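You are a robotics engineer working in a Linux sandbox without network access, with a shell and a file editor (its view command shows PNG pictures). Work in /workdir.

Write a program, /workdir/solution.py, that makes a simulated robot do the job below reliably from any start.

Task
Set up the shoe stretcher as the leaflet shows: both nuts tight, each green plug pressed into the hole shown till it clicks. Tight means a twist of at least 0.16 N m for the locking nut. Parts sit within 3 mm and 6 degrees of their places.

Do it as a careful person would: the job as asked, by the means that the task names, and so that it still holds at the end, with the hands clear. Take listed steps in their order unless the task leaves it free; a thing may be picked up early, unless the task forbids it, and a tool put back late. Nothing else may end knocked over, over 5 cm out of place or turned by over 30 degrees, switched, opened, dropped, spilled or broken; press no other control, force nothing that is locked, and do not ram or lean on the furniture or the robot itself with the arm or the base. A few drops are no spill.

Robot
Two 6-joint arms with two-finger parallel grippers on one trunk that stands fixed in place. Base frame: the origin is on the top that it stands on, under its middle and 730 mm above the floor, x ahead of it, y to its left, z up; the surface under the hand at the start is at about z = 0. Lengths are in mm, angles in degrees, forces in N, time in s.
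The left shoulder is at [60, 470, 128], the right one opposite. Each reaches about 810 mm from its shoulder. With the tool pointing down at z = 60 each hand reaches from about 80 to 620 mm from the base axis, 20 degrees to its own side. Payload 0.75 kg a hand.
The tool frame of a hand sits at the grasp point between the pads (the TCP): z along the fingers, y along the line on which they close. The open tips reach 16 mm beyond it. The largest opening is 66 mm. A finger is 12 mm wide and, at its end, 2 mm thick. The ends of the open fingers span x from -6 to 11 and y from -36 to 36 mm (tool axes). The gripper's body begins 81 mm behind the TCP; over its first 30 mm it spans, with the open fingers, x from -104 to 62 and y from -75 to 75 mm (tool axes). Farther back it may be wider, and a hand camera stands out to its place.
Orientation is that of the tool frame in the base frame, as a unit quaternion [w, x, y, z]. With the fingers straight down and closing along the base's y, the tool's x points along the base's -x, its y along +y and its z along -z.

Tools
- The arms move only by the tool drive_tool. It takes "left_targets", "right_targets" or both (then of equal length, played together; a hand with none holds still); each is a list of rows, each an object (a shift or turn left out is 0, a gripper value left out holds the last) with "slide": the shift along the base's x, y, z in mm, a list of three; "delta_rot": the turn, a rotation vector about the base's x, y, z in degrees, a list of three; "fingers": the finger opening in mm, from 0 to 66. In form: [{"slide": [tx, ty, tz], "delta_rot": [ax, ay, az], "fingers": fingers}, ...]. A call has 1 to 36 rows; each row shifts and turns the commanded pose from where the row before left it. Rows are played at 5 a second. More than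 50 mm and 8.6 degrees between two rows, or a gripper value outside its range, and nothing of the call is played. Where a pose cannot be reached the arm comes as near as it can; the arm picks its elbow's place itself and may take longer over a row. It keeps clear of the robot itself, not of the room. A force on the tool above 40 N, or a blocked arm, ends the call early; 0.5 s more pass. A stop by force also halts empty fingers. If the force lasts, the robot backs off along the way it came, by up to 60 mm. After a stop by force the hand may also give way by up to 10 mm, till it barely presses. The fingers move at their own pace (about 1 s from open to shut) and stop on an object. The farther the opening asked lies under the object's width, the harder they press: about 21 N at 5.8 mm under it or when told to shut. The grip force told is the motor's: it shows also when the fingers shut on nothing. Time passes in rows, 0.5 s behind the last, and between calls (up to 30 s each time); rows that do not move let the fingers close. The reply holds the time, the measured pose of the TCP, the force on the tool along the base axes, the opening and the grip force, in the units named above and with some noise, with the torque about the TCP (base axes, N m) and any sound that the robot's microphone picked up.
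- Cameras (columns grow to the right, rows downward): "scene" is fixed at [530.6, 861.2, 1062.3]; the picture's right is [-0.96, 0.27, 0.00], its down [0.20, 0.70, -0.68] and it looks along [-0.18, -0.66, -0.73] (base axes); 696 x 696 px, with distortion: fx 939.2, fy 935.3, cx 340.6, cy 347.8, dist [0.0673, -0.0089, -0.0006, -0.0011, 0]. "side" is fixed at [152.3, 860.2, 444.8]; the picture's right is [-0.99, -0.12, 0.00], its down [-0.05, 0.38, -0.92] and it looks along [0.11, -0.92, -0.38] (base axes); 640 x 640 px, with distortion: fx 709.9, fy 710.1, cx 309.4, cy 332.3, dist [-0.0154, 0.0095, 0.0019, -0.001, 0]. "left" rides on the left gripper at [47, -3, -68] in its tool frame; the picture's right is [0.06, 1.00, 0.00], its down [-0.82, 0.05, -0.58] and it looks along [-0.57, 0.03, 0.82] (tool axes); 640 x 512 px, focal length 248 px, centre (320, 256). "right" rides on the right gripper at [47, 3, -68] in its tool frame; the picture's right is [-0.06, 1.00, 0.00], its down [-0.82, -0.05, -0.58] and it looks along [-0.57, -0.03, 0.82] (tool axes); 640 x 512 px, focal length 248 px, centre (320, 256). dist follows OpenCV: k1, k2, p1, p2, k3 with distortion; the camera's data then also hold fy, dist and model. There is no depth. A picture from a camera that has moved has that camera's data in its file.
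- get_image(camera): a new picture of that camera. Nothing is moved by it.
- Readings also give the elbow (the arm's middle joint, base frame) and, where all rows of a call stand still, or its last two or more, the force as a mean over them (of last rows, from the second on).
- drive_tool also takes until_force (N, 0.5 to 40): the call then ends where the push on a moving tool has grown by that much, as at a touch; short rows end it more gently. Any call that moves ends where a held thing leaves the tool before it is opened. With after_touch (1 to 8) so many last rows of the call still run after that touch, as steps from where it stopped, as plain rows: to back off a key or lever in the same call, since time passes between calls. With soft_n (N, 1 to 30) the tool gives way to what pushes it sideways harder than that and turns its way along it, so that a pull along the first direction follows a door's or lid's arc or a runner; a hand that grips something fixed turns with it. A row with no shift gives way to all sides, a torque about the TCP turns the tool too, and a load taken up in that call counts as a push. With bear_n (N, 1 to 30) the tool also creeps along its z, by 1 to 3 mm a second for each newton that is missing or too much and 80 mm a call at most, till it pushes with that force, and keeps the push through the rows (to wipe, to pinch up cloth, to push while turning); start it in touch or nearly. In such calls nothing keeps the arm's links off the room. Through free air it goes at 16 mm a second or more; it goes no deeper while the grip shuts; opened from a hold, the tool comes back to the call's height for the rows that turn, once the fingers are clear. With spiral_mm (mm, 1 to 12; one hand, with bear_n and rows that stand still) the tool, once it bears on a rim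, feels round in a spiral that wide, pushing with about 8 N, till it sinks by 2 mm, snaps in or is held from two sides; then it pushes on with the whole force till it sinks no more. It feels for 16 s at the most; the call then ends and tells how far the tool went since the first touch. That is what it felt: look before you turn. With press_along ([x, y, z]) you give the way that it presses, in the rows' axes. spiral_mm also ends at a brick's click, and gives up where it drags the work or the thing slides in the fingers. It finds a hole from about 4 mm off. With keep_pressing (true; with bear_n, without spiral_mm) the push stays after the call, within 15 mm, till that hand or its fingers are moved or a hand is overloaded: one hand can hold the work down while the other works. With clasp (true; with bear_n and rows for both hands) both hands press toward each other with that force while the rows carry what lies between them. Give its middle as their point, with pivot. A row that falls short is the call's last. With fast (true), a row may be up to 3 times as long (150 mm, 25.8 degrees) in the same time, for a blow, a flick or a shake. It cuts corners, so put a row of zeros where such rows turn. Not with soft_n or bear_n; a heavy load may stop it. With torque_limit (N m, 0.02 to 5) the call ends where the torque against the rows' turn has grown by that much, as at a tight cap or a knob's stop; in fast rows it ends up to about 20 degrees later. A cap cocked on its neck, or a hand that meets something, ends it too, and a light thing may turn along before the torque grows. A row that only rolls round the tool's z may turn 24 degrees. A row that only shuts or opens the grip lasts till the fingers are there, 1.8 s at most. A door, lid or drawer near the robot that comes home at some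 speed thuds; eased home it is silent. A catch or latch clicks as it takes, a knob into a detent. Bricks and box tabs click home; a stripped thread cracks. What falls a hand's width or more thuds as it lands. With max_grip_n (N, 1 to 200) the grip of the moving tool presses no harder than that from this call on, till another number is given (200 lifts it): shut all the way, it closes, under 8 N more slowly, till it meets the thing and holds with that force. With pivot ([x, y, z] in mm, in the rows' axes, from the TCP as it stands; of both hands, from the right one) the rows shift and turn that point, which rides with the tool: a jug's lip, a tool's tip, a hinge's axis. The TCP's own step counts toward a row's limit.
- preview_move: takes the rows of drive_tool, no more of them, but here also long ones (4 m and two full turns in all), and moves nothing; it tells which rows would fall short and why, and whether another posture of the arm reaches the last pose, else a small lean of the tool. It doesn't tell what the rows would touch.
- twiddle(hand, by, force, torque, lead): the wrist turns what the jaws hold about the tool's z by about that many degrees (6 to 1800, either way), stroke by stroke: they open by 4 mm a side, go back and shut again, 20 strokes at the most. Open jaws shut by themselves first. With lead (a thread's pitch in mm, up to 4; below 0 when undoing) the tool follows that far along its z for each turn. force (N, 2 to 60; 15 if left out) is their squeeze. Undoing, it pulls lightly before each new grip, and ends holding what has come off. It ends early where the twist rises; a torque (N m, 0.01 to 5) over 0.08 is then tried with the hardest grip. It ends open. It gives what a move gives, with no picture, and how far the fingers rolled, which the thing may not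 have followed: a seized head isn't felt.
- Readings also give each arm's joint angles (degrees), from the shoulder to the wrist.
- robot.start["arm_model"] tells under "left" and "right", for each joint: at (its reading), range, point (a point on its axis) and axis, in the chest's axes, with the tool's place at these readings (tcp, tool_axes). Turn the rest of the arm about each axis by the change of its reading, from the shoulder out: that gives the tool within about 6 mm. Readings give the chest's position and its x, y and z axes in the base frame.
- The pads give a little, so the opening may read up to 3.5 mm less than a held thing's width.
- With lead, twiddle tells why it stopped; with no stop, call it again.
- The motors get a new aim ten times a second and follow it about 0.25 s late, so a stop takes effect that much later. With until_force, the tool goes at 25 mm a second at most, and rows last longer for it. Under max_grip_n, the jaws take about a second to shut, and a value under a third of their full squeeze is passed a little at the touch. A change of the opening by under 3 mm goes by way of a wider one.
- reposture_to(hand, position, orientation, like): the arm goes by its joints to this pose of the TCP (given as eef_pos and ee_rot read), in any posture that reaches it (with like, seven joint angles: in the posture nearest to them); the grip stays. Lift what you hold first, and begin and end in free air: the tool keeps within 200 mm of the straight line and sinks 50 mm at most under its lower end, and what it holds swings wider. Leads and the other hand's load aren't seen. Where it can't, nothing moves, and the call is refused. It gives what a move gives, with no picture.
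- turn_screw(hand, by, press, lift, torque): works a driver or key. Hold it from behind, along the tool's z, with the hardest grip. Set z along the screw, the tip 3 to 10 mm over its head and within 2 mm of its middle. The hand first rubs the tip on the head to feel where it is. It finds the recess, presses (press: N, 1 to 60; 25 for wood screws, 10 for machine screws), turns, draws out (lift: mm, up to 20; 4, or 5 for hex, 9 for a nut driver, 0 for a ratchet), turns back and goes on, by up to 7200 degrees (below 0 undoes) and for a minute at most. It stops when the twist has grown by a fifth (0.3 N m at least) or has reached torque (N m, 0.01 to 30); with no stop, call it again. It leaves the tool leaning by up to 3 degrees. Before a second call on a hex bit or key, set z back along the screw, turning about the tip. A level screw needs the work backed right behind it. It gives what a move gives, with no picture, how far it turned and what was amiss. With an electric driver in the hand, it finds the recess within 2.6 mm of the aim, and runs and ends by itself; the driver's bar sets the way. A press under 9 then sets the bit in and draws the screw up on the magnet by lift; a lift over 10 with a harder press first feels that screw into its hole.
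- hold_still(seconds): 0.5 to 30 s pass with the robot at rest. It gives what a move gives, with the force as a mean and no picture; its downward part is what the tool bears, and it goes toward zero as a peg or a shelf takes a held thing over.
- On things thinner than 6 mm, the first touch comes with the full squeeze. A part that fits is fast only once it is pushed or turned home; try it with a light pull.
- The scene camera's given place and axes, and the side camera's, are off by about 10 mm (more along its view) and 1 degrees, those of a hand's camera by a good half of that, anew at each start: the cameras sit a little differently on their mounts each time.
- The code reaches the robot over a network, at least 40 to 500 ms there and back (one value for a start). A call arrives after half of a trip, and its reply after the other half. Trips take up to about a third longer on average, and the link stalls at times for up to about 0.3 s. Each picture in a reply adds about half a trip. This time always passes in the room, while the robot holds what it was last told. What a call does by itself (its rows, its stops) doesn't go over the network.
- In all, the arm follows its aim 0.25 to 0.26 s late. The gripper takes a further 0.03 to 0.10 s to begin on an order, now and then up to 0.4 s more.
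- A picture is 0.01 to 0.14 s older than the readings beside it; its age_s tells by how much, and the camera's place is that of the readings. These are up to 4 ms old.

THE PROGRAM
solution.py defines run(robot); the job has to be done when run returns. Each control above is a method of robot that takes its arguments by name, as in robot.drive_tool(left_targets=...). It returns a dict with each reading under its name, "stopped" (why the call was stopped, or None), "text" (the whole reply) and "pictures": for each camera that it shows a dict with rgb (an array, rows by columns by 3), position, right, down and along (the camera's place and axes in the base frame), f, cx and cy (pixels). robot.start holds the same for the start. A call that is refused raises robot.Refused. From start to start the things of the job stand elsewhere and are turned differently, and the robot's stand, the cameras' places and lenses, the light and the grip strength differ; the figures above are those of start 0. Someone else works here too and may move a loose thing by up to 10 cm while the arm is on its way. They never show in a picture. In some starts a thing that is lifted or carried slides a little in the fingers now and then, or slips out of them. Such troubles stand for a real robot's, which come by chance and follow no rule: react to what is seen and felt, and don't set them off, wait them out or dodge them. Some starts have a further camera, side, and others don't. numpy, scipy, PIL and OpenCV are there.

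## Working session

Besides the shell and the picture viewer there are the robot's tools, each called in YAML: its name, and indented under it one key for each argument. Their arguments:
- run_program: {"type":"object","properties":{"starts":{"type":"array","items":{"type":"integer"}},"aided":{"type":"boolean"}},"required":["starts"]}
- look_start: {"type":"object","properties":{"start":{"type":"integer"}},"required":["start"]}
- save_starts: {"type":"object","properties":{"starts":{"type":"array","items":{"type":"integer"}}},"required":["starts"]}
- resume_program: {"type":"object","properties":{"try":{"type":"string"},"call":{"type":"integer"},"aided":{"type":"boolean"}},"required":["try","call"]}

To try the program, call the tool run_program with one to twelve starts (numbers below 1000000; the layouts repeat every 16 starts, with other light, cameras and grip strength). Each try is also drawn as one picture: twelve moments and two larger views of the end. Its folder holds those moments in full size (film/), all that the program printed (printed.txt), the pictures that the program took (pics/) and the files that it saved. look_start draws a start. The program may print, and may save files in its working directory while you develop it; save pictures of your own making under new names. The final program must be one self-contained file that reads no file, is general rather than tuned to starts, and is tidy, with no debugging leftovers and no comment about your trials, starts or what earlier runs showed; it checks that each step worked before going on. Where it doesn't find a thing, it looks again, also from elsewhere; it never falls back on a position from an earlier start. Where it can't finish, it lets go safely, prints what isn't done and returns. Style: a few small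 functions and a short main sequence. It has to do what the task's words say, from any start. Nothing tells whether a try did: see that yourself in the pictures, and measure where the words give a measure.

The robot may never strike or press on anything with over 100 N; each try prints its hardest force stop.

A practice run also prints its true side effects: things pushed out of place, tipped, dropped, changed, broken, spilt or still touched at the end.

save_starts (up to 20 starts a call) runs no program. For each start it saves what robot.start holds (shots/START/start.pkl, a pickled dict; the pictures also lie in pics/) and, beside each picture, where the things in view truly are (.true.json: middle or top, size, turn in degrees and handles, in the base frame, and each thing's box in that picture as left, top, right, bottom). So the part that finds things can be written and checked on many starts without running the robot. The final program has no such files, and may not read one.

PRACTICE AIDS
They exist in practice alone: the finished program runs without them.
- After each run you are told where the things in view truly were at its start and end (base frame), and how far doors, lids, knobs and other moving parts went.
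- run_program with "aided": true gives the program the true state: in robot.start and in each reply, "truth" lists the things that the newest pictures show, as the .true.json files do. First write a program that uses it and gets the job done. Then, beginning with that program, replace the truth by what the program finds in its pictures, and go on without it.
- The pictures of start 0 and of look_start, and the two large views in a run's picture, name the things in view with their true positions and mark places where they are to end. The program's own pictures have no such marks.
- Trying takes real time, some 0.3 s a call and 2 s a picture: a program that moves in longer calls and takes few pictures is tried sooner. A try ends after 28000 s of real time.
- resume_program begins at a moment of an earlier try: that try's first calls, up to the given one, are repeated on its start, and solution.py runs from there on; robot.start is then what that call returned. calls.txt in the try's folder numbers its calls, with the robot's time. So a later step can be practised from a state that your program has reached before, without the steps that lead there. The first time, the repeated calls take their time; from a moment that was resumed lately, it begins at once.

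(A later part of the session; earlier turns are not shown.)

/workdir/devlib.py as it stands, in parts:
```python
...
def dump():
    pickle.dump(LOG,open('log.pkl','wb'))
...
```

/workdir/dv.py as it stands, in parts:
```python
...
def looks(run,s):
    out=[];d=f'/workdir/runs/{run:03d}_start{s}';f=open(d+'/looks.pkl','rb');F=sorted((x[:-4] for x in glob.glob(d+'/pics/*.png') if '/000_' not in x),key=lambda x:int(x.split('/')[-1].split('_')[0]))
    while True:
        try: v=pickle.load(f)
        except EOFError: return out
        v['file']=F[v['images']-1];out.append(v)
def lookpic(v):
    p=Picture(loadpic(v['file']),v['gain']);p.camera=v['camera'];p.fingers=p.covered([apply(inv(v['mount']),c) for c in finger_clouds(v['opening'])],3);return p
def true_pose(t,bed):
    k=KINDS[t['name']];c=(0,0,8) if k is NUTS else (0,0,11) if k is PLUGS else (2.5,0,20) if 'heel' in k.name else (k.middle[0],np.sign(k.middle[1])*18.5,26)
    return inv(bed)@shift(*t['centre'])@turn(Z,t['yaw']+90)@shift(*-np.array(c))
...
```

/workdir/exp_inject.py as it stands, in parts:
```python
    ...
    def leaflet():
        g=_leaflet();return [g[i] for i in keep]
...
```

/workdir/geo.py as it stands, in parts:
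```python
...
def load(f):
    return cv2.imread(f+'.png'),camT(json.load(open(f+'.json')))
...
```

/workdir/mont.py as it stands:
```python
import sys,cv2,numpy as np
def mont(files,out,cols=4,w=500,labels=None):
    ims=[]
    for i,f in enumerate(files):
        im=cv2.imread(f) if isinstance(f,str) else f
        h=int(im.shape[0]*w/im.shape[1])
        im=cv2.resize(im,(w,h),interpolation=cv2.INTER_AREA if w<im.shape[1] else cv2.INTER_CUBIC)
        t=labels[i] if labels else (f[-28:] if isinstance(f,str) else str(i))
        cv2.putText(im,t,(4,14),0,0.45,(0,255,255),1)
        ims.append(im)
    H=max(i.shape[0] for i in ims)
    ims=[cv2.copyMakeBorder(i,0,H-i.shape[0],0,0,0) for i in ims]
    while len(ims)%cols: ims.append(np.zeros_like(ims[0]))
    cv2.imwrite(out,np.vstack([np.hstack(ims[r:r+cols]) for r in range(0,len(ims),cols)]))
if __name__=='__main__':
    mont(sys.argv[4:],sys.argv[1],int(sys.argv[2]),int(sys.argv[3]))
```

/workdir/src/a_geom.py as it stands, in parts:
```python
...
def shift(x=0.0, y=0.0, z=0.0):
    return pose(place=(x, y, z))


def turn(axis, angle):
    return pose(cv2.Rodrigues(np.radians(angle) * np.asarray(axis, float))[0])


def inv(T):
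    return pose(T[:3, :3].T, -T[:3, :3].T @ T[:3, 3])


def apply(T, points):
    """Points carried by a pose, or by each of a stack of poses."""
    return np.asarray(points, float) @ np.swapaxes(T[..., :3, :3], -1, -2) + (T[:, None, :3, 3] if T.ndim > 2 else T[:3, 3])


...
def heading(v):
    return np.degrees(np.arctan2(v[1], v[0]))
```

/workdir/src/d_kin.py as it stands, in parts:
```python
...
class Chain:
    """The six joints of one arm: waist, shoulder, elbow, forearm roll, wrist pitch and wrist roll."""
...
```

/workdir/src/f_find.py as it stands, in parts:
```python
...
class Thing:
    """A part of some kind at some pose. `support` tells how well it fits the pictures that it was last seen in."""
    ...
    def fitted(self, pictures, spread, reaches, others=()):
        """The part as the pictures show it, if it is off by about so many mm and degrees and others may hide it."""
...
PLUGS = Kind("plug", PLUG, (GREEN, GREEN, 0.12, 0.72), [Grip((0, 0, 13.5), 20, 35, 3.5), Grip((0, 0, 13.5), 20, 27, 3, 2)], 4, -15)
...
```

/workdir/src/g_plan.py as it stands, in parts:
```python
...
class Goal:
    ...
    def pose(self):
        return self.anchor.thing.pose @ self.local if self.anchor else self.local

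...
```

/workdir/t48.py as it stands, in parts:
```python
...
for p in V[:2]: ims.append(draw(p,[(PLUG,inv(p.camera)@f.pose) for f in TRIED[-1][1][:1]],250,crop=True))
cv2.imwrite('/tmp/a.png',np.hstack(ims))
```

```bash
cd /workdir && grep -n "does not go in" runs/026_start83/log.txt; n=$(grep -n "does not go in" runs/026_start83/log.txt | head -1 | cut -d: -f1); sed -n "$((n-75)),$((n+25))p" runs/026_start83/log.txt | cut -c1-200
```

```text
352:  TROUBLE the plug does not go in
    #72 short pale toe block sup 1.04 at [10.5 81.1 40.4] t1 d [ 0.5  0.1  0.4  0.7  0.1 -0.1] | true [-0.5 -0.8 -0.5] t0 y-90
GOAL short pale toe block t935
CHECK call 487 cpu 44
  move t935 long dark toe block right [ 0.1  0.   0.  -0.   0. ] [  73. -192.   35.] -> [ 10. -63.  40.] tilt 1
    #73 long dark toe block sup 1.02 at [ 128.1 -237.8   11.8] t1 d [-1.3 -1.   4.5 -1.7 -0.2 -0.4] | true [ 0.7 -1.5  0.2] t0 y-114
    #74 long dark toe block sup 1.02 at [ 127.4 -238.6   12.8] t1 d [-0.7 -0.7  1.  -0.6  0.4 -0.2] | true [ 1.1 -1.1 -0.7] t0 y-114
    at [-0.  -0.2  0.7  0.2 -0.2  0.1]
    shut [ 0.1 -0.2  0.4  0.1 -0.3  0.1] open 36.1 grip 31.2 F [0.3 0.2 2.6]
    #75 held sup 0.91 d [-0.2  0.6 -0.3 -0.7 -0.3 -0. ] off [ 3.9  3.1 30.   0.8 -0.6  0.2] | true [-0.6 -0.6 -0.5] t2 y-90
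    #76 held sup 0.90 d [-0.   0.3  0.2 -0.3  0.  -0.1] off [-0.3  0.1 13.2  0.5  0.2  0.2] | true [-0.8 -0.6 -0.5] t1 y-90
      lower [-0.3  0.1 13.2  0.5  0.2  0.2] F 1.8
      lower [ 0.5 -1.  12.3  0.3 -0.   0.3] F -0.5
      lower [ 1.5  0.1  9.5  0.6 -0.1 -0.1] F 1.9
      lower [ 0.4 -0.2  7.8  0.5  0.4 -0.2] F 1.3
      lower [ 0.1 -0.7  4.1 -0.   0.5 -0.1] F 1.0
      lower [ 0.3  0.1  1.9 -0.   0.6 -0.1] F 1.3
      lowered 1.9 open 36.1 grip 30.8 F [-1.1 -1.9  1.3]
    peck (0, 0) gap 1.9 open 36.1 grip 30.8 F [-1.1 -1.9  1.3]
    down [ 1.1  0.2  0.9 -0.   0.1 -0.2] open 36.1 grip 31.1 F [ 4.8  7.5 -1.2]
    #77 long dark toe block sup 1.00 at [ 10.9 -62.4  40.2] t1 d [ 0.9  0.6  0.2  0.5 -0.1 -0. ] | true [-0.9 -0.4 -0.1] t0 y-90
GOAL long dark toe block t991
CHECK call 520 cpu 47
  move t991 short dark toe block right [ 0.7  0.   0.6 -0.   0. ] [-191. -256.   26.] -> [ 10. -81.  40.] tilt 1
    #78 short dark toe block sup 1.02 at [-175.8 -317.1   -0.9] t0 d [ 0.6  0.1 -0.4 -0.6 -0.4  0.1] | true [-0.1  0.1  0.7] t0 y176
      look#79 right sup 0.80 n 145 [ 0.3  0.1 -0.2 -0.   0.   0.1] moving 0.33
    #79 short dark toe block sup 1.01 at [-175.4 -317.1   -1.3] t0 d [ 0.5  0.  -0.4  0.1 -0.2  0.2] | true [-0.3  0.2  1.1] t0 y176
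    at [-0.4 -0.7 -1.2  0.1  0.7  0.1]
    shut [-0.3 -0.9 -1.5  0.1  0.7  0.1] open 36.1 grip 30.3 F [-1.6 -1.9  4.6]
    #80 held sup 0.97 d [ 0.7  0.1 -0.9  0.1  0.3 -0.1] off [-0.2 -1.4 31.4  0.2 -0.5  0. ] | true [-0.6  0.5 -1.7] t0 y-90
      look#81 right sup 0.79 n 75 [-0.2  0.1 -0.4 -0.   0.1  0. ] moving 0.32
    #81 held sup 0.97 d [-0.   0.2  0.1 -0.3 -0.1  0. ] off [-2.9 -0.4 13.7 -0.1  0.3  0.1] | true [-0.3  0.5 -1.9] t0 y-90
      lower [-2.8 -0.5 13.7 -0.1  0.3  0.1] F -1.2
      lower [ 0.5 -0.3 14.6  0.4  0.1 -0.2] F 1.1
      lower [ 0.4 -1.7 11.2 -0.1  0.5 -0.2] F 0.3
      lower [ 0.8  0.6 10.7  0.4  0.8  0.2] F 2.8
      lower [ 0.3 -0.   9.   0.3  1.1  0.2] F 5.4
      lower [ 0.1 -0.7  7.2  0.1  1.2  0.2] F 3.1
      lower [-0.1 -0.5  3.4  0.1  1.5 -0.1] F 2.4
      lowered 3.4 open 36.1 grip 30.6 F [2.1 0.9 2.4]
    peck (0, 0) gap 3.4 open 36.1 grip 30.6 F [2.1 0.9 2.4]
    down [ 0.9  0.3  2.6 -0.3  0.2  0.2] open 36.1 grip 30.5 F [5.  4.7 2.8]
    #82 short dark toe block sup 1.02 at [ 10.2 -81.8  41.6] t1 d [ 0.2 -0.8  1.6 -0.8  0.1 -0.2] | true [-1.1  1.2 -1.7] t0 y-90
GOAL short dark toe block t1051
CHECK call 560 cpu 49
      look#83 right sup 0.94 n 77 [-0.5  0.3 -1.7  0.   0.3 -0.1] moving 0.43
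      sunk 0.90 0.81 [ 0.4 -1.2  1.1]
    #85 plug sup 0.90 at [ 110.3 -496.2    8.7] t90 d [ 1.1  4.6 -6.5] | true [ 0.8 -2.5  1.3] t90
  move t1079 plug right [ 13.6   2.4   3.7 -52.5   0. ] [ 108. -482.    9.] -> [  -2. -314.   12.] tilt 90
    #86 plug sup 0.92 at [ 110.7 -498.6    8.1] t91 d [ 0.2 -2.5 -0.8] | true [ 0.5 -0.1  2.1] t90
    #87 plug sup 0.92 at [ 110.9 -498.5    8.2] t92 d [ 0.3  0.1 -0.2] | true [ 0.2 -0.2  2.2] t90
    at [-0.4 -0.3 -0.2  0.2  0.2 -0.3]
    shut [ 0.  -0.2 -0.2  0.2  0.2  0.1] open 18.7 grip 30.6 F [0.5 2.1 6.1]
    #88 held sup 0.85 d [ 0.7  0.1  0.1 -0.3  2.5  0.4] off [-2.1 -0.8 20.   2.   1.8  0.1] | true [-2.2  2.2  0.1] t1
    #89 held sup 0.89 d [ 0.1  0.  -0.  -0.   0.8  0.1] off [-0.7  1.   6.2  0.9  0.7  0. ] | true [-2.4  2.2 -0.1] t4
      lower [-0.7  1.   6.3  0.9  0.7  0. ] F -0.8
      lower [ 0.6 -0.1  7.9  0.3  0.5  0.2] F 1.7
      lower [ 1.  -0.   6.6  0.4  0.4  0.1] F 2.6
      lower [-0.5 -0.1  3.2  0.2  1.2  0.1] F 2.2
      lower [-2.6 -1.7 -0.  -0.2  1.8 -0.4] F 1.4
      lowered -0.0 open 18.7 grip 31.1 F [-2.6 -2.7  1.4]
    peck (0, 0) gap -0.0 open 18.7 grip 31.1 F [-2.6 -2.7  1.4]
    #90 plug sup 0.95 at [  -3.7 -315.6   11.3] t1 d [-1.4 -1.8 -0.7] | true [-3.5  1.7  0.8] t0
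CHECK call 606 cpu 65
      look#93 right sup 0.88 n 314 [ 0.5  0.5 -0.1 -0.2 -0.   0.2] moving 0.35
      sunk 1.04 1.01 [-1.  -0.3  1.1]
    #93 plug sup 1.04 at [  -5.8 -314.    11.2] t0 d [-2.4  1.8 -0.1] | true [-1.2 -0.   0.9] t0
  move t1176 plug right [ 0.5  0.1  0.4 -7.5  0. ] [  -6. -314.   26.] -> [-33. -97.  74.] tilt 0
    #94 plug sup 1.05 at [  -5.  -314.3   10.8] t0 d [ 0.8 -0.3 -0.4] | true [-2.   0.3  1.3] t0
    #95 plug sup 1.05 at [  -4.9 -314.1   10.9] t0 d [0.1 0.2 0.2] | true [-2.1  0.1  1.2] t0
    at [-0.2  0.  -1.2 -0.2  0.1 -0.2]
    shut [-1.  -0.5 -1.4 -0.4  0.5  0.2] open 18.4 grip 31.0 F [1.7 0.8 4.3]
    #96 held sup 1.03 d [ 0.5  0.  -1.2 -0.   0.6 -0. ] off [-2.7 -2.6 26.4 -0.3  1.2  0.2] | true [-1.6  0.6  1.6] t2
    #97 held sup 1.04 d [ 0.5 -0.  -0.8 -0.   0.5  0. ] off [-1.8  0.4 14.4 -0.2  0.9 -0.3] | true [-0.5  0.6  1.5] t2
    #98 held sup 1.04 d [ 0.1  0.  -0.1 -0.   0.2  0. ] off [-3.  -0.3 19.8 -0.3  1.2 -0.2] | true [-1.4  0.2  1.2] t2
    #99 held sup 1.04 d [ 0.1  0.  -0.2 -0.   0.3  0. ] off [-0.7 -0.5 12.2 -0.5  0.1  0.1] | true [-0.5  0.5  1.7] t2
  TROUBLE the plug does not go in
    #100 held sup 1.03 d [-1.   0.   1.3  0.  -0.6  0. ] off [ 0.5 -2.5 22.   0.1 -0.9 -0.1] | true [-1.4  0.6  0.1] t2
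    #101 held sup 1.05 d [-0.2 -0.   0.4  0.  -0.2  0. ] off [-0.2 -0.3  7.7  0.   0.1  0.4] | true [-1.8  0.3  0.4] t1
      lower [-0.2 -0.2  7.7  0.   0.1  0.4] F 2.8
      lower [ 0.5 -0.5  7.5  0.1 -0.   0.3] F 1.8
      lower [-1.3  0.2  5.9  0.3  0.5 -0.5] F 1.6
      lower [-1.2 -1.8  3.2 -0.   0.7 -0.1] F 0.4
      lower [-0.   0.5  1.9  0.5  0.4 -0.4] F 0.2
      lower [-0.2  0.8  2.1  0.5  0.5 -0.4] F 3.0
      lower [ 1.5  1.6 -0.2  0.6  0.3 -0. ] F 4.2
      lowered -0.2 open 18.4 grip 31.4 F [ 0.1 -0.2  4.2]
    peck (0, 0) gap -0.2 open 18.4 grip 31.4 F [ 0.1 -0.2  4.2]
    #102 plug sup 1.05 at [   1.3 -354.    10.9] t0 d [ 1.2  2.  -1.1] | true [-1.3  0.   1.2] t0
    #104 short dark toe block sup 0.75 at [  9.2 -82.1  38.8] t1 d [-1.  -0.3 -2.8  0.1  0.6 -0.2] | true [-0.3  1.3  0.5] t0 y-90
CHECK call 676 cpu 80
      look#107 right sup 0.88 n 296 [ 0.2  1.3 -0.3 -0.2  0.   0.2] moving 0.31
      sunk 1.04 0.98 [ 0.9 -1.3  1.6]
    #107 plug sup 1.04 at [  -1.  -352.7   11.1] t0 d [-2.3  1.3  0.2] | true [ 1.  -1.3  1. ] t0
  move t1300 plug right [ 0.8  0.1  0.8 -7.5  0. ] [  -1. -353.   25.] -> [-34. -97.  72.] tilt 0
    #108 plug sup 1.05 at [   0.7 -354.    10.9] t0 d [ 1.7 -1.3 -0.2] | true [-0.7 -0.   1.2] t0
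    #109 plug sup 1.05 at [   0.6 -353.9   11.4] t0 d [-0.1  0.1  0.5] | true [-0.6 -0.1  0.7] t0
    at [ 0.2  0.2 -0.6  0.2 -0.1  0.2]
    shut [-0.  -0.1 -1.  -0.  -0.1  0.2] open 18.8 grip 31.2 F [ 0.6 -1.3  1.2]
    #110 held sup 1.03 d [ 0.1  0.  -0.8  0.1  0.3 -0. ] off [-3.6 -1.9 28.  -0.1 -0.3 -0. ] | true [ 0.1  0.  -0.7] t1
    #110 short dark toe block sup 0.95 at [  9.2 -81.5  39.4] t1 d [ 0.1  0.5  0.6 -0.2 -0.2  0.5] | true [-0.4  1.2  0. ] t0 y-90
    #111 held sup 1.00 d [ 0.7 -0.1 -0.9 -0.   0.6 -0. ] off [-1.   0.9 15.8 -0.2 -0.1 -0.1] | true [-0.6 -0.  -2. ] t2
```

```bash
cd /workdir && cat > t65.py <<'EOF'
from dv import *
L={v['n']:v for v in looks(26,82)}
ims=[]
for n in (89,90,93,94,95,96,97,98):
    v=L[n];p=lookpic(v);im=(255*np.clip(p.rgb[...,::-1]/255,0,1)**.7).astype('u1');cv2.putText(im,'#%d'%n,(10,30),0,1,(0,0,255),2);ims.append(im)
    print(n,v['call'],v['tool'][:3,3].round(),v['tool'][:3,2].round(2),v['angles'].round(),[(apply(inv(v['bed']),t['centre']).round(),t['tilt']) for t in v['truth'] if 'short dark' in t['name']])
cv2.imwrite('tmp/a.png',cv2.resize(np.vstack([np.hstack(ims[:4]),np.hstack(ims[4:])]),None,fx=.7,fy=.7,interpolation=cv2.INTER_AREA))
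EOF
python3 t65.py; sed -n '625,690p' runs/026_start82/calls.txt | cut -c1-220
```

```text
89 602 [-30. -96. 108.] [ 0.15  0.   -0.99] [59. 17. 90. -9. 67. 43.] [(array([ -50., -100.,   66.]), 0)]
90 619 [-31. -95. 114.] [ 0.15 -0.02 -0.99] [59. 18. 88. -9. 70. 43.] [(array([ -50., -100.,   78.]), 1)]
93 627 [-30. -96. 108.] [ 0.17  0.01 -0.98] [ 59.  17.  91. -10.  65.  43.] [(array([ -49., -100.,   71.]), 2)]
94 643 [-201.  -30.   61.] [ 0.16  0.11 -0.98] [ 83.  18.  99. -11.  55.  54.] [(array([-219.,  -38.,   28.]), 6)]
95 652 [-203.  -29.   61.] [ 0.15  0.13 -0.98] [ 83.  18. 100. -10.  53.  54.] [(array([-220.,  -35.,   27.]), 4)]
96 665 [  16. -347.   78.] [ 0.22  0.11 -0.97] [ 21.  -6. 129.   2.  42. -17.] [(array([  20., -364.,   46.]), 31)]
97 674 [  28. -339.   71.] [ 0.31  0.14 -0.94] [ 21.  -6. 132.   2.  33. -14.] [(array([  27., -360.,   44.]), 49)]
98 687 [-205.  143.   49.] [ 0.2   0.12 -0.97] [ 86.  57.  32. -12.  82.  53.] [(array([  12., -216.,   30.]), 98)]
625 1149.1 s drive_tool
626 1150.3 s drive_tool
627 1150.8 s get_image
628 1152.8 s drive_tool
629 1154.2 s drive_tool
630 1156.5 s drive_tool
631 1158.9 s drive_tool
632 1161.0 s drive_tool
633 1162.2 s reposture_to
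634 1163.6 s drive_tool
635 1166.4 s drive_tool
636 1169.2 s drive_tool
637 1171.4 s drive_tool
638 1172.6 s reposture_to
639 1174.0 s drive_tool
640 1179.3 s drive_tool
641 1181.7 s drive_tool
642 1183.8 s drive_tool
643 1184.3 s get_image
644 1186.4 s drive_tool
645 1187.7 s reposture_to
646 1189.7 s drive_tool
647 1191.2 s drive_tool
648 1192.5 s reposture_to
649 1193.9 s drive_tool
650 1195.3 s drive_tool
651 1197.1 s drive_tool
652 1197.6 s get_image
653 1199.7 s drive_tool
654 1200.8 s reposture_to
655 1202.8 s drive_tool
656 1204.4 s drive_tool
657 1205.6 s reposture_to
658 1207.0 s drive_tool
659 1208.2 s drive_tool
660 1210.0 s drive_tool
661 1211.4 s drive_tool
662 1214.7 s drive_tool
663 1218.5 s drive_tool
664 1220.5 s drive_tool
665 1221.0 s get_image
666 1223.1 s drive_tool
667 1224.4 s reposture_to
668 1226.4 s drive_tool
669 1227.8 s drive_tool
670 1228.9 s reposture_to
671 1230.4 s drive_tool
672 1231.8 s drive_tool
673 1233.7 s drive_tool
674 1234.1 s get_image
675 1236.4 s drive_tool
676 1237.6 s reposture_to
677 1239.5 s drive_tool
678 1241.1 s drive_tool
679 1242.3 s reposture_to
680 1243.7 s drive_tool
681 1245.1 s drive_tool
682 1246.8 s drive_tool
683 1248.1 s drive_tool
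684 1251.2 s drive_tool
685 1256.0 s drive_tool
686 1258.0 s drive_tool
687 1258.5 s get_image
688 1260.3 s drive_tool
689 1260.8 s get_image
690 1262.4 s drive_tool
```

View /workdir/tmp/a.png

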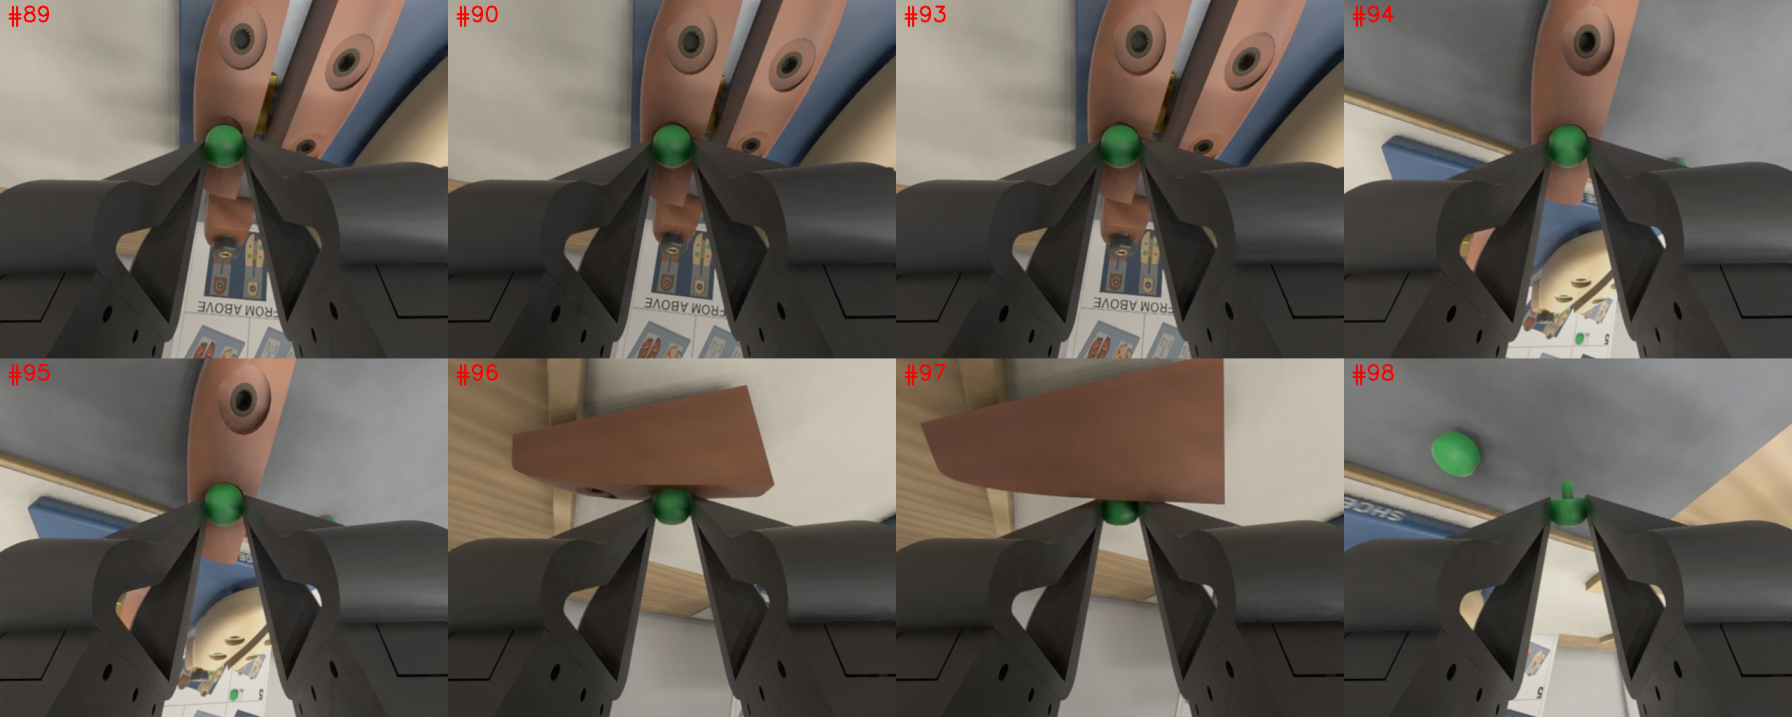

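```bash
cd /workdir && cat > t66.py <<'EOF'
from dv import *
import re
G=leaflet();PL=[g for g in G if g.anchor]
out=[]
for d in sorted(glob.glob('runs/02[346]_start*/log.txt')):
    d=d[:-8];run,s=int(d[5:8]),int(d.split('start')[1])
    if s in (68,69,70,71): continue
    L={v['n']:v for v in looks(run,s)};cur=None
    for l in open(d+'/log.txt'):
        m=re.match(r'  move t\d+ (.*?) (left|right) .*-> \[(.*?)\]',l)
        if m:
            cur=None;p=np.array(m[3].split(),float)
            if m[1]=='plug' and p[2]>50:
                k=int(np.argmin([np.linalg.norm((g.anchor.local@g.local)[:3,3]-p) for g in PL]));cur=dict(run=run,s=s,k=k,pics=[]);out.append(cur)
        if l.startswith('    peck') or 'TROUBLE' in l: cur=None
        m=re.match(r'    #(\d+) held',l)
        if m and cur is not None: cur['pics'].append(L[int(m[1])])
out=[o for o in out if len(o['pics'])>=2]
pickle.dump(out,open('tmp/plugaims.pkl','wb'));print(len(out));print(out[0]['pics'][0]['truth'][:3])
EOF
python3 t66.py
```

```text
99
[{'name': 'long pale toe block', 'centre': [291.0, -11.0, 66.0], 'size': [37.0, 140.0, 52.0], 'yaw': -90.0, 'tilt': 0, 'foot_top_z': [40.0, 92.0]}, {'name': 'short pale toe block', 'centre': [301.0, 44.0, 66.0], 'size': [37.0, 120.0, 52.0], 'yaw': -90.0, 'tilt': 0, 'foot_top_z': [40.0, 92.0]}, {'name': 'pale heel block', 'centre': [447.0, 18.0, 60.0], 'size': [52.0, 64.0, 40.0], 'yaw': -89.0, 'tilt': 0, 'foot_top_z': [40.0, 80.0]}]
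```

```bash
cd /workdir && cat > t67.py <<'EOF'
from dv import *
G=leaflet();PL=[g for g in G if g.anchor]
A=pickle.load(open('tmp/plugaims.pkl','rb'))
def level(T): return shift(T[0,3],T[1,3],40)@turn(Z,heading(T[:3,0]))
R={}
for o in A:
    g=PL[o['k']];kind=g.anchor.kind;P=[lookpic(v) for v in o['pics'][:2]];v=o['pics'][1];H0=Thing(PLUGS,o['pics'][0]['held'][1])
    tp=min((t for t in v['truth'] if 'plug' in t['name']),key=lambda t:np.linalg.norm(apply(inv(v['bed']),t['centre'])-v['tool'][:3,3]))
    tb=[t for t in v['truth'] if t['name']==kind.name][0];TB=level(true_pose(tb,v['bed']));tc=apply(inv(v['bed']),tp['centre'])
    tool=P[1].camera@inv(v['mount']);res={}
    def inhand(p): q=copy.copy(p);q.camera=v['mount'];return q
    def err(h): return apply(tool@h.pose,(0,0,11))-tc
    res['kin']=err(H0)
    h=H0
    for p in P:
        a=h.fitted([inhand(p)],(1,.5,1,1,2,1),(5,3,2.5));b=h.fitted([inhand(p)],(3,1,3,2,6,2),(14,8,4,2.5));h=b if b.support>a.support+.03 else a
    res['iter']=err(h)
    res['once']=err(H0.fitted([inhand(P[1])],(1,.5,1,1,2,1),(5,3,2.5)))
    res['tight']=err(H0.fitted([inhand(P[1])],(1,.5,.5,1,2,1),(5,3,2.5)))
    res['tighter']=err(H0.fitted([inhand(P[1])],(1,.5,.3,1,2,1),(5,3,2.5)))
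    car=Thing(PLUGS,tool@h.pose)
    start=Thing(kind,shift(.7,-.7)@TB)
    for name,sp in (('b.3',(1,1,.3,.3,.3,.7)),('b1',(1.5,1.5,1,.3,.3,.7)),('b2',(1.5,1.5,2,.3,.3,.7))):
        b=start.fitted([P[1]],sp,(6,4,2.5),[car]);res[name]=(b.pose@g.local-TB@g.local)[:3,3];res[name+'s']=np.array([b.support]*3)
    for k in res: R.setdefault(k,[]).append(res[k])
R={k:np.array(x) for k,x in R.items()};pickle.dump(R,open('tmp/R.pkl','wb'))
for k,x in R.items(): print(k,x.mean(0),x.std(0),x.min(0),x.max(0))
for a in ('kin','iter','once','tight','tighter'):
    for b in ('b.3','b1','b2'):
        x=R[a]-R[b];print(a,b,x.mean(0),x.std(0),x.min(0),x.max(0))
EOF
python3 t67.py
```

```text
kin [-0.15 -0.09  0.81] [0.77 0.52 1.28] [-2.39 -1.48 -3.31] [1.59 1.07 4.76]
iter [-0.22 -0.07  0.93] [0.61 0.51 0.95] [-1.56 -1.63 -1.86] [1.44 0.94 3.7 ]
once [-0.23 -0.08  0.91] [0.6  0.49 0.97] [-1.55 -1.6  -1.9 ] [1.34 0.95 3.93]
tight [-0.2  -0.08  0.86] [0.64 0.49 1.07] [-1.76 -1.48 -2.58] [1.28 0.97 4.34]
tighter [-0.18 -0.07  0.83] [0.68 0.5  1.17] [-1.95 -1.43 -2.98] [1.53 0.98 4.59]
b.3 [-0.14 -0.05  0.12] [0.55 0.48 0.33] [-1.24 -1.47 -0.82] [1.51 1.1  1.05]
b.3s [0.93 0.93 0.93] [0.07 0.07 0.07] [0.71 0.71 0.71] [1.03 1.03 1.03]
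b1 [-0.18 -0.06  0.24] [0.56 0.47 0.77] [-1.32 -1.46 -2.22] [1.52 1.08 2.77]
b1s [0.94 0.94 0.94] [0.06 0.06 0.06] [0.78 0.78 0.78] [1.03 1.03 1.03]
b2 [-0.18 -0.06  0.26] [0.56 0.47 0.84] [-1.22 -1.48 -2.39] [1.52 1.07 2.92]
b2s [0.94 0.94 0.94] [0.06 0.06 0.06] [0.74 0.74 0.74] [1.03 1.03 1.03]
kin b.3 [-0.01 -0.04  0.69] [0.71 0.59 1.13] [-2.26 -1.52 -2.85] [1.55 1.53 4.27]
kin b1 [ 0.02 -0.03  0.58] [0.69 0.57 0.97] [-1.78 -1.43 -1.72] [1.59 1.59 3.05]
kin b2 [ 0.02 -0.03  0.55] [0.69 0.57 0.97] [-1.74 -1.42 -1.62] [1.59 1.61 3.06]
iter b.3 [-0.08 -0.02  0.81] [0.49 0.55 0.74] [-1.61 -1.26 -1.33] [1.12 1.15 3.21]
iter b1 [-0.05 -0.01  0.69] [0.46 0.53 0.53] [-0.97 -1.2  -0.76] [1.25 1.21 1.7 ]
iter b2 [-0.05 -0.01  0.67] [0.47 0.52 0.53] [-0.96 -1.25 -0.94] [1.27 1.22 1.7 ]
once b.3 [-0.08 -0.03  0.79] [0.49 0.54 0.78] [-1.48 -1.25 -1.54] [1.03 1.16 3.44]
once b1 [-0.05 -0.02  0.67] [0.46 0.53 0.57] [-1.03 -1.15 -0.87] [1.16 1.21 1.74]
once b2 [-0.05 -0.02  0.65] [0.46 0.52 0.57] [-1.06 -1.18 -0.89] [1.18 1.23 1.76]
tight b.3 [-0.05 -0.03  0.73] [0.52 0.55 0.9 ] [-1.7  -1.28 -2.11] [1.17 1.14 3.85]
tight b1 [-0.02 -0.02  0.62] [0.51 0.53 0.7 ] [-1.23 -1.22 -1.25] [1.25 1.2  2.28]
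tight b2 [-0.02 -0.01  0.59] [0.51 0.53 0.71] [-1.18 -1.22 -1.28] [1.26 1.25 2.29]
tighter b.3 [-0.04 -0.02  0.71] [0.57 0.56 1.01] [-1.85 -1.31 -2.52] [1.27 1.2  4.1 ]
tighter b1 [-0.01 -0.01  0.59] [0.56 0.54 0.82] [-1.38 -1.26 -1.44] [1.35 1.36 2.56]
tighter b2 [-0.01 -0.01  0.57] [0.56 0.54 0.83] [-1.34 -1.26 -1.47] [1.35 1.42 2.57]
```

```bash
cd /workdir && sed -n '/GOAL short dark toe block/,/REVIEW/p' runs/026_start75/log.txt | grep -v "lower \|CHECK\|look#.*sup 0.[6-9]\|look#.*sup 1" | cut -c1-190 | head -130
```

```text
GOAL short dark toe block t976
      sunk 1.04 0.71 [1.1 0.7 1.4]
    #93 plug sup 1.04 at [-108.1 -369.1   11.1] t0 d [-1.1 -1.1 -2.4] | true [52.1 60.1  1. ] t180
  move t999 plug right [ 0.5  0.1  0.4 -7.5  0. ] [-108. -369.   25.] -> [-33. -97.  73.] tilt 0
    #94 plug sup 0.00 at [-107.6 -368.9   11.1] t0 d [0.5 0.1 0. ] | true [51.6 59.9  1. ] t180
  TROUBLE the plug is not where it was
    #96 short dark toe block sup 0.83 at [ 10.3 -81.7  40. ] t1 d [ 0.2 -0.1 -0.3  0.2  0.2  0.1] | true [-0.3  1.3 -0. ] t0 y-90
  survey 0 [('plug', -202.0, 172.0, 15.0, 0, 1.04), ('plug', -223.0, -236.0, 11.0, 41, 0.95), ('plug', -92.0, 205.0, 27.0, 5, 1.03), ('plug', -59.0, -311.0, 25.0, 39, 1.03)]
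      sunk 0.94 0.89 [-0.1  0.3 -0.8]
    #101 plug sup 0.94 at [ -57.2 -310.3   33.2] t180 d [ 1.3  0.3 -6.2] | true [1.2 1.3 0.7] t180
  move t1056 plug right [  27.2    3.8    3.3 -135.     0. ] [ -57. -310.   19.] -> [   0. -342.   22.] tilt 180
    #102 plug sup 0.89 at [ -56.9 -310.6   33.2] t180 d [ 0.4 -0.3  0. ] | true [0.8 1.6 0.7] t180
    #103 plug sup 0.90 at [ -56.8 -310.3   33.3] t180 d [0.1 0.2 0.1] | true [0.8 1.3 0.6] t180
    at [-1.5  0.3  1.4  0.7 -0.2  0.4]
    shut [-1.6  0.1  0.4  0.5 -0.2  0.4] open 18.4 grip 31.4 F [-0.7  0.1  3.3]
    #104 held sup 0.86 d [-3.1  0.   1.   0.4  8.9  0.3] off [ 2.3 -1.8 23.   8.8 -0.2 -0.5] | true [0.8 3.3 0.8] t90
    #105 held sup 0.82 d [-0.4 -0.1  0.3  0.   0.7  0. ] off [ 1.1  0.4  8.2  0.6 -0.   0.1] | true [-0.2  4.2  1. ] t81
      lowered 0.0 open 18.4 grip 31.8 F [-0.7  0.7 11.9]
    peck (0, 0) gap 0.0 open 18.4 grip 31.4 F [1.3 2.2 2.1]
    #106 plug sup 0.92 at [   0.4 -341.4   22. ] t90 d [0.8 0.3 0.1] | true [ 0.3  1.3 -0. ] t90
      sunk 0.88 0.83 [1.1 0.9 1.5]
    #109 plug sup 0.88 at [  -0.6 -342.    20.5] t90 d [-1.6 -0.5 -1.5] | true [1.8 1.9 1.5] t90
  move t1140 plug right [ 13.6   3.4   2.8 -45.    0. ] [  -1. -356.   21.] -> [  -0. -244.   12.] tilt 90
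      TIGHT ROUTE 3323 [ 9. 26.] [  -9. -414.   79.] [  -1. -399.   59.]
    #110 plug sup 0.95 at [   0.  -339.8   20.3] t90 d [ 0.9  2.2 -0.3] | true [ 1.  -0.3  1.8] t90
    #111 plug sup 0.94 at [   0.1 -340.3   20.4] t91 d [-0.1 -0.5 -0.2] | true [1.  0.2 1.9] t90
    at [-0.3  0.7  0.3  1.  -0.1  0. ]
    shut [-0.4  0.3 -0.7  0.8 -0.3 -0.1] open 18.5 grip 32.2 F [ 1.8 -1.1  1.8]
      TIGHT ROUTE 419 [54. 56.] [  -2. -365.   51.] [  -6. -243.   59.]
    #112 held sup 0.88 d [-0.6 -0.   0.2  0.   1.6 -0. ] off [-2.6 -3.6 20.2  0.5  1.6 -0.1] | true [2.3 4.7 0.9] t1
    #113 held sup 0.96 d [-0.1 -0.1  0.2  0.   0.2  0. ] off [-1.5 -0.5  7.3  0.1  0.1  0.1] | true [2.5 4.5 0.8] t3
      lowered 0.3 open 18.5 grip 31.9 F [-0.4 -1.2  9.9]
    peck (0, 0) gap 0.3 open 18.5 grip 31.9 F [-0.4 -1.2  9.9]
    #114 plug sup 0.94 at [   1.8 -243.9   11.7] t1 d [ 2.1 -0.1 -0.3] | true [2.  5.  0.4] t0
      look#116 right sup 0.58 n 403 [ 0.4  1.1 -1.  -0.1 -0.1  0.1] moving 0.15
      sunk 1.04 0.97 [-0.5 -0.1  0.7]
    #117 plug sup 1.04 at [   2.7 -240.9   11.3] t0 d [ 0.7  3.2 -0.4] | true [1.3 1.9 0.8] t0
  move t1242 plug right [ 0.5  0.1  0.4 -7.5  0. ] [   3. -241.   26.] -> [-33. -97.  72.] tilt 0
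    #118 plug sup 1.05 at [   4.8 -240.9   11. ] t0 d [ 2.  -0.  -0.3] | true [-0.8  1.9  1.1] t0
    #119 plug sup 1.05 at [   4.7 -241.4   11.3] t0 d [-0.2 -0.5  0.2] | true [-0.6  2.4  0.8] t0
    at [-0.1 -0.1  0.1 -0.   0.2 -0. ]
    shut [ 0.2 -0.2 -1.1  0.1  0.1  0.4] open 18.7 grip 32.5 F [0.8 0.9 6.6]
    #120 held sup 1.04 d [ 0.4 -0.1  0.1  0.1  0.3 -0. ] off [-1.1  1.7 26.1 -0.4  0.3  0.1] | true [0.8 1.4 1.5] t1
    #120 short dark toe block sup 0.88 at [  9.5 -81.9  39.1] t0 d [-0.8 -0.2 -0.9  0.3  0.2  0.2] | true [0.4 1.8 0.8] t0 y-90
    #121 held sup 1.04 d [ 0.3  0.  -0.4 -0.   0.5  0. ] off [-0.  -0.5 11.6 -0.3  0.7 -0. ] | true [0.3 1.1 2. ] t1
    #121 short dark toe block sup 0.80 at [  9.7 -81.9  39. ] t0 d [ 0.2 -0.  -0.1  0.4 -0.3 -0.1] | true [0.4 1.9 1.4] t0 y-90
      lowered 3.6 open 18.6 grip 32.2 F [-3.6 -4.   7.4]
    peck (0, 0) gap 3.6 open 18.6 grip 32.2 F [-3.6 -4.   7.4]
    #122 plug sup 1.04 at [-33.3 -97.5  78.5] t0 d [0.2 0.5 7.5] | true [ 0.3  0.5 -2.4] t1
    #123 short dark toe block sup 0.97 at [ 10.4 -81.9  40.5] t1 d [ 0.7  0.   1.6 -0.2 -0.2 -0.3] | true [-0.1  0.5  0. ] t0 y-90
    #123 plug sup 1.04 at [-33.7 -98.2  79.4] t1 d [-0.4 -0.5  0.9] | true [ 0.7  1.  -3.3] t1
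    plug at [-0.7 -0.6  6.9]
   [816 drive_tool t1312] heard: snap
      lowered -0.1 open 6.4 grip 0.0 F [ -7.9 -10.3  28.8]
    pressed [False, True] gap -0.1
    #124 short dark toe block sup 0.94 at [ 10.2 -81.   41. ] t1 d [-0.2  0.9  0.5  0.  -0.   0.3] | true [-0.   1.  -0.4] t0 y-90
    #124 plug sup 1.03 at [-33.7 -97.7  76.2] t1 d [-0.1  0.3 -3.2] | true [ 0.8  1.7 -5.1] t0
    plug at [-0.6 -0.8  3.2]
GOAL plug t1329
      sunk 1.04 0.94 [ 0.1 -0.  -0.2]
    #127 plug sup 1.04 at [-225.1 -228.6    1.5] t43 d [ 3.5 -0.7  1.3] | true [ 0.5  0.4 -0.6] t46
  move t1353 plug right [  1.7   1.    0.7 -15.    0. ] [-219. -236.   12.] -> [-75. -47.  67.] tilt 43
    #128 plug sup 1.04 at [-225.  -229.2    0.9] t43 d [ 0.3 -0.4 -0.6] | true [0.2 0.8 0. ] t46
    #129 plug sup 1.01 at [-224.8 -229.2   -0. ] t42 d [ 0.3  0.1 -0.9] | true [-0.1  0.7  1. ] t46
   [851 drive_tool t1376] right hand out of reach, approached as far as the arm can: row 2 (row 2: the arm would meet the robot's body; short by 5.0 mm and 0.0 degrees)
   [853 drive_tool t1378] right hand out of reach, approached as far as the arm can: row 1 (row 1: the arm would meet the robot's body; short by 5.0 mm and 1.0 degrees)
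   [855 drive_tool t1379] right hand out of reach, approached as far as the arm can: row 1 (row 1: the arm would meet the robot's body; short by 7.0 mm and 1.0 degrees)
    at [ 0.5  0.  10.5  1.3  0.3 -0.3]
    shut [ 1.3  2.5 12.8  2.3 -0.1 -0.5] open 0.2 grip 25.1 F [ 0.2 -0.7  5.7]
  TROUBLE the grip missed the plug
    #131 long dark toe block sup 0.97 at [  9.9 -62.9  40.3] t1 d [-0.1  0.3  0.4  0.8 -0.4  0.2] | true [ 0.1  0.7 -0.6] t0 y-90
      sunk 1.00 0.93 [ 0.5 -0.1  0.2]
    #134 plug sup 1.00 at [-228.  -224.7    1.9] t48 d [-2.4  3.9  1. ] | true [ 0.5 -0.3 -0.3] t46
  move t1424 plug right [  4.    3.3   0.7 -15.    0. ] [-221. -233.   12.] -> [-75. -48.  67.] tilt 48
    #135 plug sup 1.03 at [-227.4 -226.     1.4] t48 d [ 1.1 -0.7 -0.5] | true [-0.5  0.5  0.2] t46
    #136 plug sup 1.04 at [-227.3 -226.1    0.8] t47 d [ 0.3  0.2 -0.6] | true [-0.7  0.4  0.8] t46
   [886 drive_tool t1442] right hand out of reach, approached as far as the arm can: row 1 (row 1: the arm would meet the robot's body; short by 4.0 mm and 0.0 degrees)
   [888 drive_tool t1444] right hand out of reach, approached as far as the arm can: row 1 (row 1: the arm would meet the robot's body; short by 5.0 mm and 1.0 degrees)
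   [890 drive_tool t1446] right hand out of reach, approached as far as the arm can: row 1 (row 1: the arm would meet the robot's body; short by 4.0 mm and 1.0 degrees)
    at [-0.7 -0.2 19.3  3.9  1.  -0.1]
    shut [-0.8  0.2 19.5  4.1  0.9 -0. ] open 0.1 grip 24.8 F [-0.2  1.3 -0.8]
  TROUBLE the grip missed the plug
    #138 long dark toe block sup 0.97 at [  9.9 -62.9  40.3] t1 d [-0.1  0.  -0.   0.  -0.1  0. ] | true [ 0.2  0.7 -0.5] t0 y-90
      sunk 1.04 0.88 [-0.3  0.4 -0.2]
    #141 plug sup 1.04 at [-226.3 -224.8    1.7] t45 d [-1.   0.1  1.4] | true [-0.2 -0.  -0.5] t46
  move t1490 plug right [3.8 2.1 1.8 7.5 0. ] [-220. -233.   12.] -> [-75. -48.  67.] tilt 45
    #142 plug sup 0.99 at [-225.7 -226.     2. ] t45 d [ 1.2 -0.8  0.2] | true [-1.3  0.8 -0.7] t46
   [917 drive_tool t1510] right hand out of reach, approached as far as the arm can: row 4 (row 4: the arm would meet the robot's body; short by 4.0 mm and 1.0 degrees)
   [919 drive_tool t1512] right hand out of reach, approached as far as the arm can: row 1 (row 1: the arm would meet the robot's body; short by 4.0 mm and 0.0 degrees)
   [921 drive_tool t1514] right hand out of reach, approached as far as the arm can: row 2 (row 2: the arm would meet the robot's body; short by 4.0 mm and 0.0 degrees)
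    #143 plug sup 0.95 at [-226.3 -226.5    2. ] t45 d [0.2 0.1 0. ] | true [-1.3  0.9 -0.7] t46
   [925 drive_tool t1517] right hand out of reach, approached as far as the arm can: row 1 (row 1: the arm would meet the robot's body; short by 4.0 mm and 1.0 degrees)
   [927 drive_tool t1520] right hand out of reach, approached as far as the arm can: row 1 (row 1: the arm would meet the robot's body; short by 5.0 mm and 1.0 degrees)
   [929 drive_tool t1521] right hand out of reach, approached as far as the arm can: row 1 (row 1: the arm would meet the robot's body; short by 4.0 mm and 1.0 degrees)
    at [-0.8 -1.3 25.2  5.1  0.9 -2.7]
    shut [-1.1 -0.6 25.7  5.4  0.8 -2.6] open 0.0 grip 24.9 F [ 0.9  1.  -2.7]
  TROUBLE the grip missed the plug
    #145 long dark toe block sup 0.98 at [  9.8 -62.8  40.5] t1 d [-0.1  0.   0.2 -0.1 -0.1 -0. ] | true [ 0.3  0.6 -0.6] t0 y-90
      sunk 1.04 0.84 [-0.3  0.9 -0.8]
    #148 plug sup 1.04 at [-225.6 -226.1    1.6] t40 d [-1.1 -0.   0.3] | true [-0.6  0.8 -0.9] t46
  move t1562 plug right [5.4 3.6 1.8 7.5 0. ] [-220. -234.   12.] -> [-75. -48.  67.] tilt 40
    #149 plug sup 0.97 at [-225.  -226.     1.5] t41 d [ 1.   0.3 -0.1] | true [-1.4  0.6 -0.7] t46
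    #150 plug sup 0.95 at [-225.9 -226.2    1.3] t41 d [-0.2  0.4 -0.3] | true [-1.1  0.3 -0.5] t46
   [959 drive_tool t1582] right hand out of reach, approached as far as the arm can: row 2 (row 2: the arm would meet the robot's body; short by 5.0 mm and 2.0 degrees)
   REFUSED reposture_to it found no way there; nothing moved
   [961 drive_tool t1583] right hand out of reach, approached as far as the arm can: row 1 (row 1: the arm would meet the robot's body; short by 4.0 mm and 1.0 degrees)
   REFUSED reposture_to it found no way there; nothing moved
   [963 drive_tool t1584] right hand out of reach, approached as far as the arm can: row 1 (row 1: the arm would meet the robot's body; short by 5.0 mm and 1.0 degrees)
   REFUSED reposture_to it found no way there; nothing moved
    at [-0.6 -0.6 15.9  2.9 -0.1 -2.2]
    shut [-0.4 -0.1 16.2  3.   0.1 -2.3] open 0.0 grip 25.1 F [-0.4  0.4 -1. ]
  TROUBLE the grip missed the plug
    #152 long dark toe block sup 0.96 at [  9.8 -62.9  40.4] t1 d [-0.  -0.  -0.1  0.   0.  -0.1] | true [ 0.3  0.6 -0.6] t0 y-90
      sunk 1.03 0.90 [-0.3  0.6 -0.3]
    #155 plug sup 1.03 at [-227.4 -227.     1.5] t43 d [-0.3 -0.1 -0.1] | true [-0.5  0.6 -0.5] t46
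  move t1623 plug right [  5.4   4.    1.4 -22.5   0. ] [-220. -233.   12.] -> [-75. -48.  67.] tilt 43
    #156 plug sup 1.03 at [-227.3 -227.     0.7] t43 d [ 0.1  0.1 -0.8] | true [-0.6  0.5  0.3] t46
    #157 plug sup 0.96 at [-227.  -227.    -0.1] t43 d [ 0.3  0.1 -0.8] | true [-0.9  0.5  1.2] t46
    at [-0.9 -0.7 -0.1 -0.6  0.5  0.2]
    shut [-0.6 -1.  -0.2 -0.7  0.4  0.2] open 18.4 grip 31.9 F [2.8 2.  0.4]
    #158 held sup 0.90 d [-0.4 -0.4  2.   0.2  3.4  0. ] off [-1.1  0.3 28.3  1.7  2.9  0.1] | true [-1.1  1.9  1.2] t3
    #158 long dark toe block sup 1.01 at [  9.9 -63.   40.5] t1 d [ 0.2 -0.1  0.  -0.3 -0.1 -0.1] | true [ 0.2  0.5 -0.4] t0 y-90
    #159 held sup 1.03 d [ 0.9  0.5 -2.9 -0.3 -1.4  0.1] off [-0.4  2.6 15.7 -1.  -1.1  0.3] | true [-0.2 -0.1 -1. ] t1
    #159 long dark toe block sup 1.02 at [  9.9 -63.   40.5] t1 d [-0.1  0.   0.  -0.2  0.1  0. ] | true [ 0.2  0.4 -0.4] t0 y-90
      lowered 2.3 open 18.4 grip 31.7 F [-1.8 -1.7  7.1]
    peck (0, 0) gap 2.3 open 18.4 grip 31.7 F [-1.8 -1.7  7.1]
    #160 plug sup 1.02 at [-74.9 -46.3  68.1] t1 d [0.3 1.1 1.6] | true [-0.1  0.5 -1. ] t2
    #161 long dark toe block sup 0.92 at [  9.9 -62.6  41. ] t0 d [ 0.1  0.4  0.5 -0.2 -0.  -0. ] | true [ 1.2  0.9 -0.8] t0 y-90
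    #161 plug sup 1.05 at [-75.5 -46.1  68.2] t1 d [-0.6  0.2  0.1] | true [ 0.5  0.3 -1.1] t2
    plug at [-0.3  0.8  1.3]
```

```bash
cd /workdir && ls runs/025*; tail -40 t62.py | head -5; cat > t68.py <<'EOF'
from dv import *
L={v['n']:v for v in looks(26,75)}
for n in (128,129,135,136,142,143,149,150,156,157):
    v=L[n];print(n,v['angles'].round(),Chain(-1).tool(v['angles'])[:3,3].round(),v['tool'][:3,2].round(2),v['tool'][:3,0].round(2))
D=pickle.load(open(glob.glob('runs/025*/prev.pkl')[0],'rb'))
print(len(D));import collections,re
print(collections.Counter(re.sub(r'[\d.]+','',t)[:150] for _,_,t in D).most_common(8))
EOF
python3 t68.py
```

```text
calls.txt
film
film.png
pics
prev.pkl
printed.txt
solution.py
from dv import *
from t42 import world
rng=np.random.default_rng(int(sys.argv[1]));stat={}
for s in range(16):
    arms,things=world(s);goals=leaflet();t0=time.process_time();out=''
128 [ 31. -22. 152.  31.  59.  61.] [ 151. -313.   58.] [-0.29  0.36 -0.89] [-0.55  0.7   0.46]
129 [ 36. -17. 154.  34.  51.  58.] [ 141. -301.   34.] [-0.3   0.35 -0.89] [-0.57  0.68  0.46]
135 [ 27. -18. 151.  34.  62.  51.] [ 152. -312.   58.] [-0.37  0.4  -0.84] [-0.57  0.62  0.54]
136 [ 33. -12. 152.  38.  56.  46.] [ 140. -299.   34.] [-0.4   0.38 -0.84] [-0.6   0.58  0.55]
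142 [  21.  -19.  154.   39.   63. -133.] [ 147. -316.   55.] [-0.36  0.48 -0.8 ] [ 0.48 -0.64 -0.6 ]
143 [  25.  -13.  155.   44.   58. -139.] [ 139. -302.   38.] [-0.4   0.48 -0.78] [ 0.51 -0.6  -0.62]
149 [  26.  -22.  154.   37.   61. -125.] [ 147. -313.   59.] [-0.33  0.44 -0.84] [ 0.49 -0.68 -0.54]
150 [  31.  -15.  155.   41.   53. -130.] [ 139. -300.   33.] [-0.34  0.42 -0.84] [ 0.52 -0.66 -0.54]
156 [ 43. -20. 146.  22.  59.  66.] [ 149. -300.   63.] [-0.28  0.21 -0.94] [-0.73  0.59  0.35]
157 [ 46. -15. 150.  25.  51.  63.] [ 140. -294.   35.] [-0.28  0.21 -0.94] [-0.74  0.57  0.35]
700
[('every row is in reach', 574), ("right hand would fall short: row  (row : the arm would meet the robot's body; short by  mm and  degrees; no clear posture reaches the last pose from h", 74), ("right hand would fall short: row ,  (row : the arm would meet the robot's body; short by  mm and  degrees; no clear posture reaches the last pose from", 38), ("right hand would fall short: row , ,  (row : the arm would meet the robot's body; short by  mm and  degrees; no clear posture reaches the last pose fr", 11), ("right hand would fall short: row , , ,  (row : the arm would meet the robot's body; short by  mm and  degrees; no clear posture reaches the last pose ", 3)]
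```

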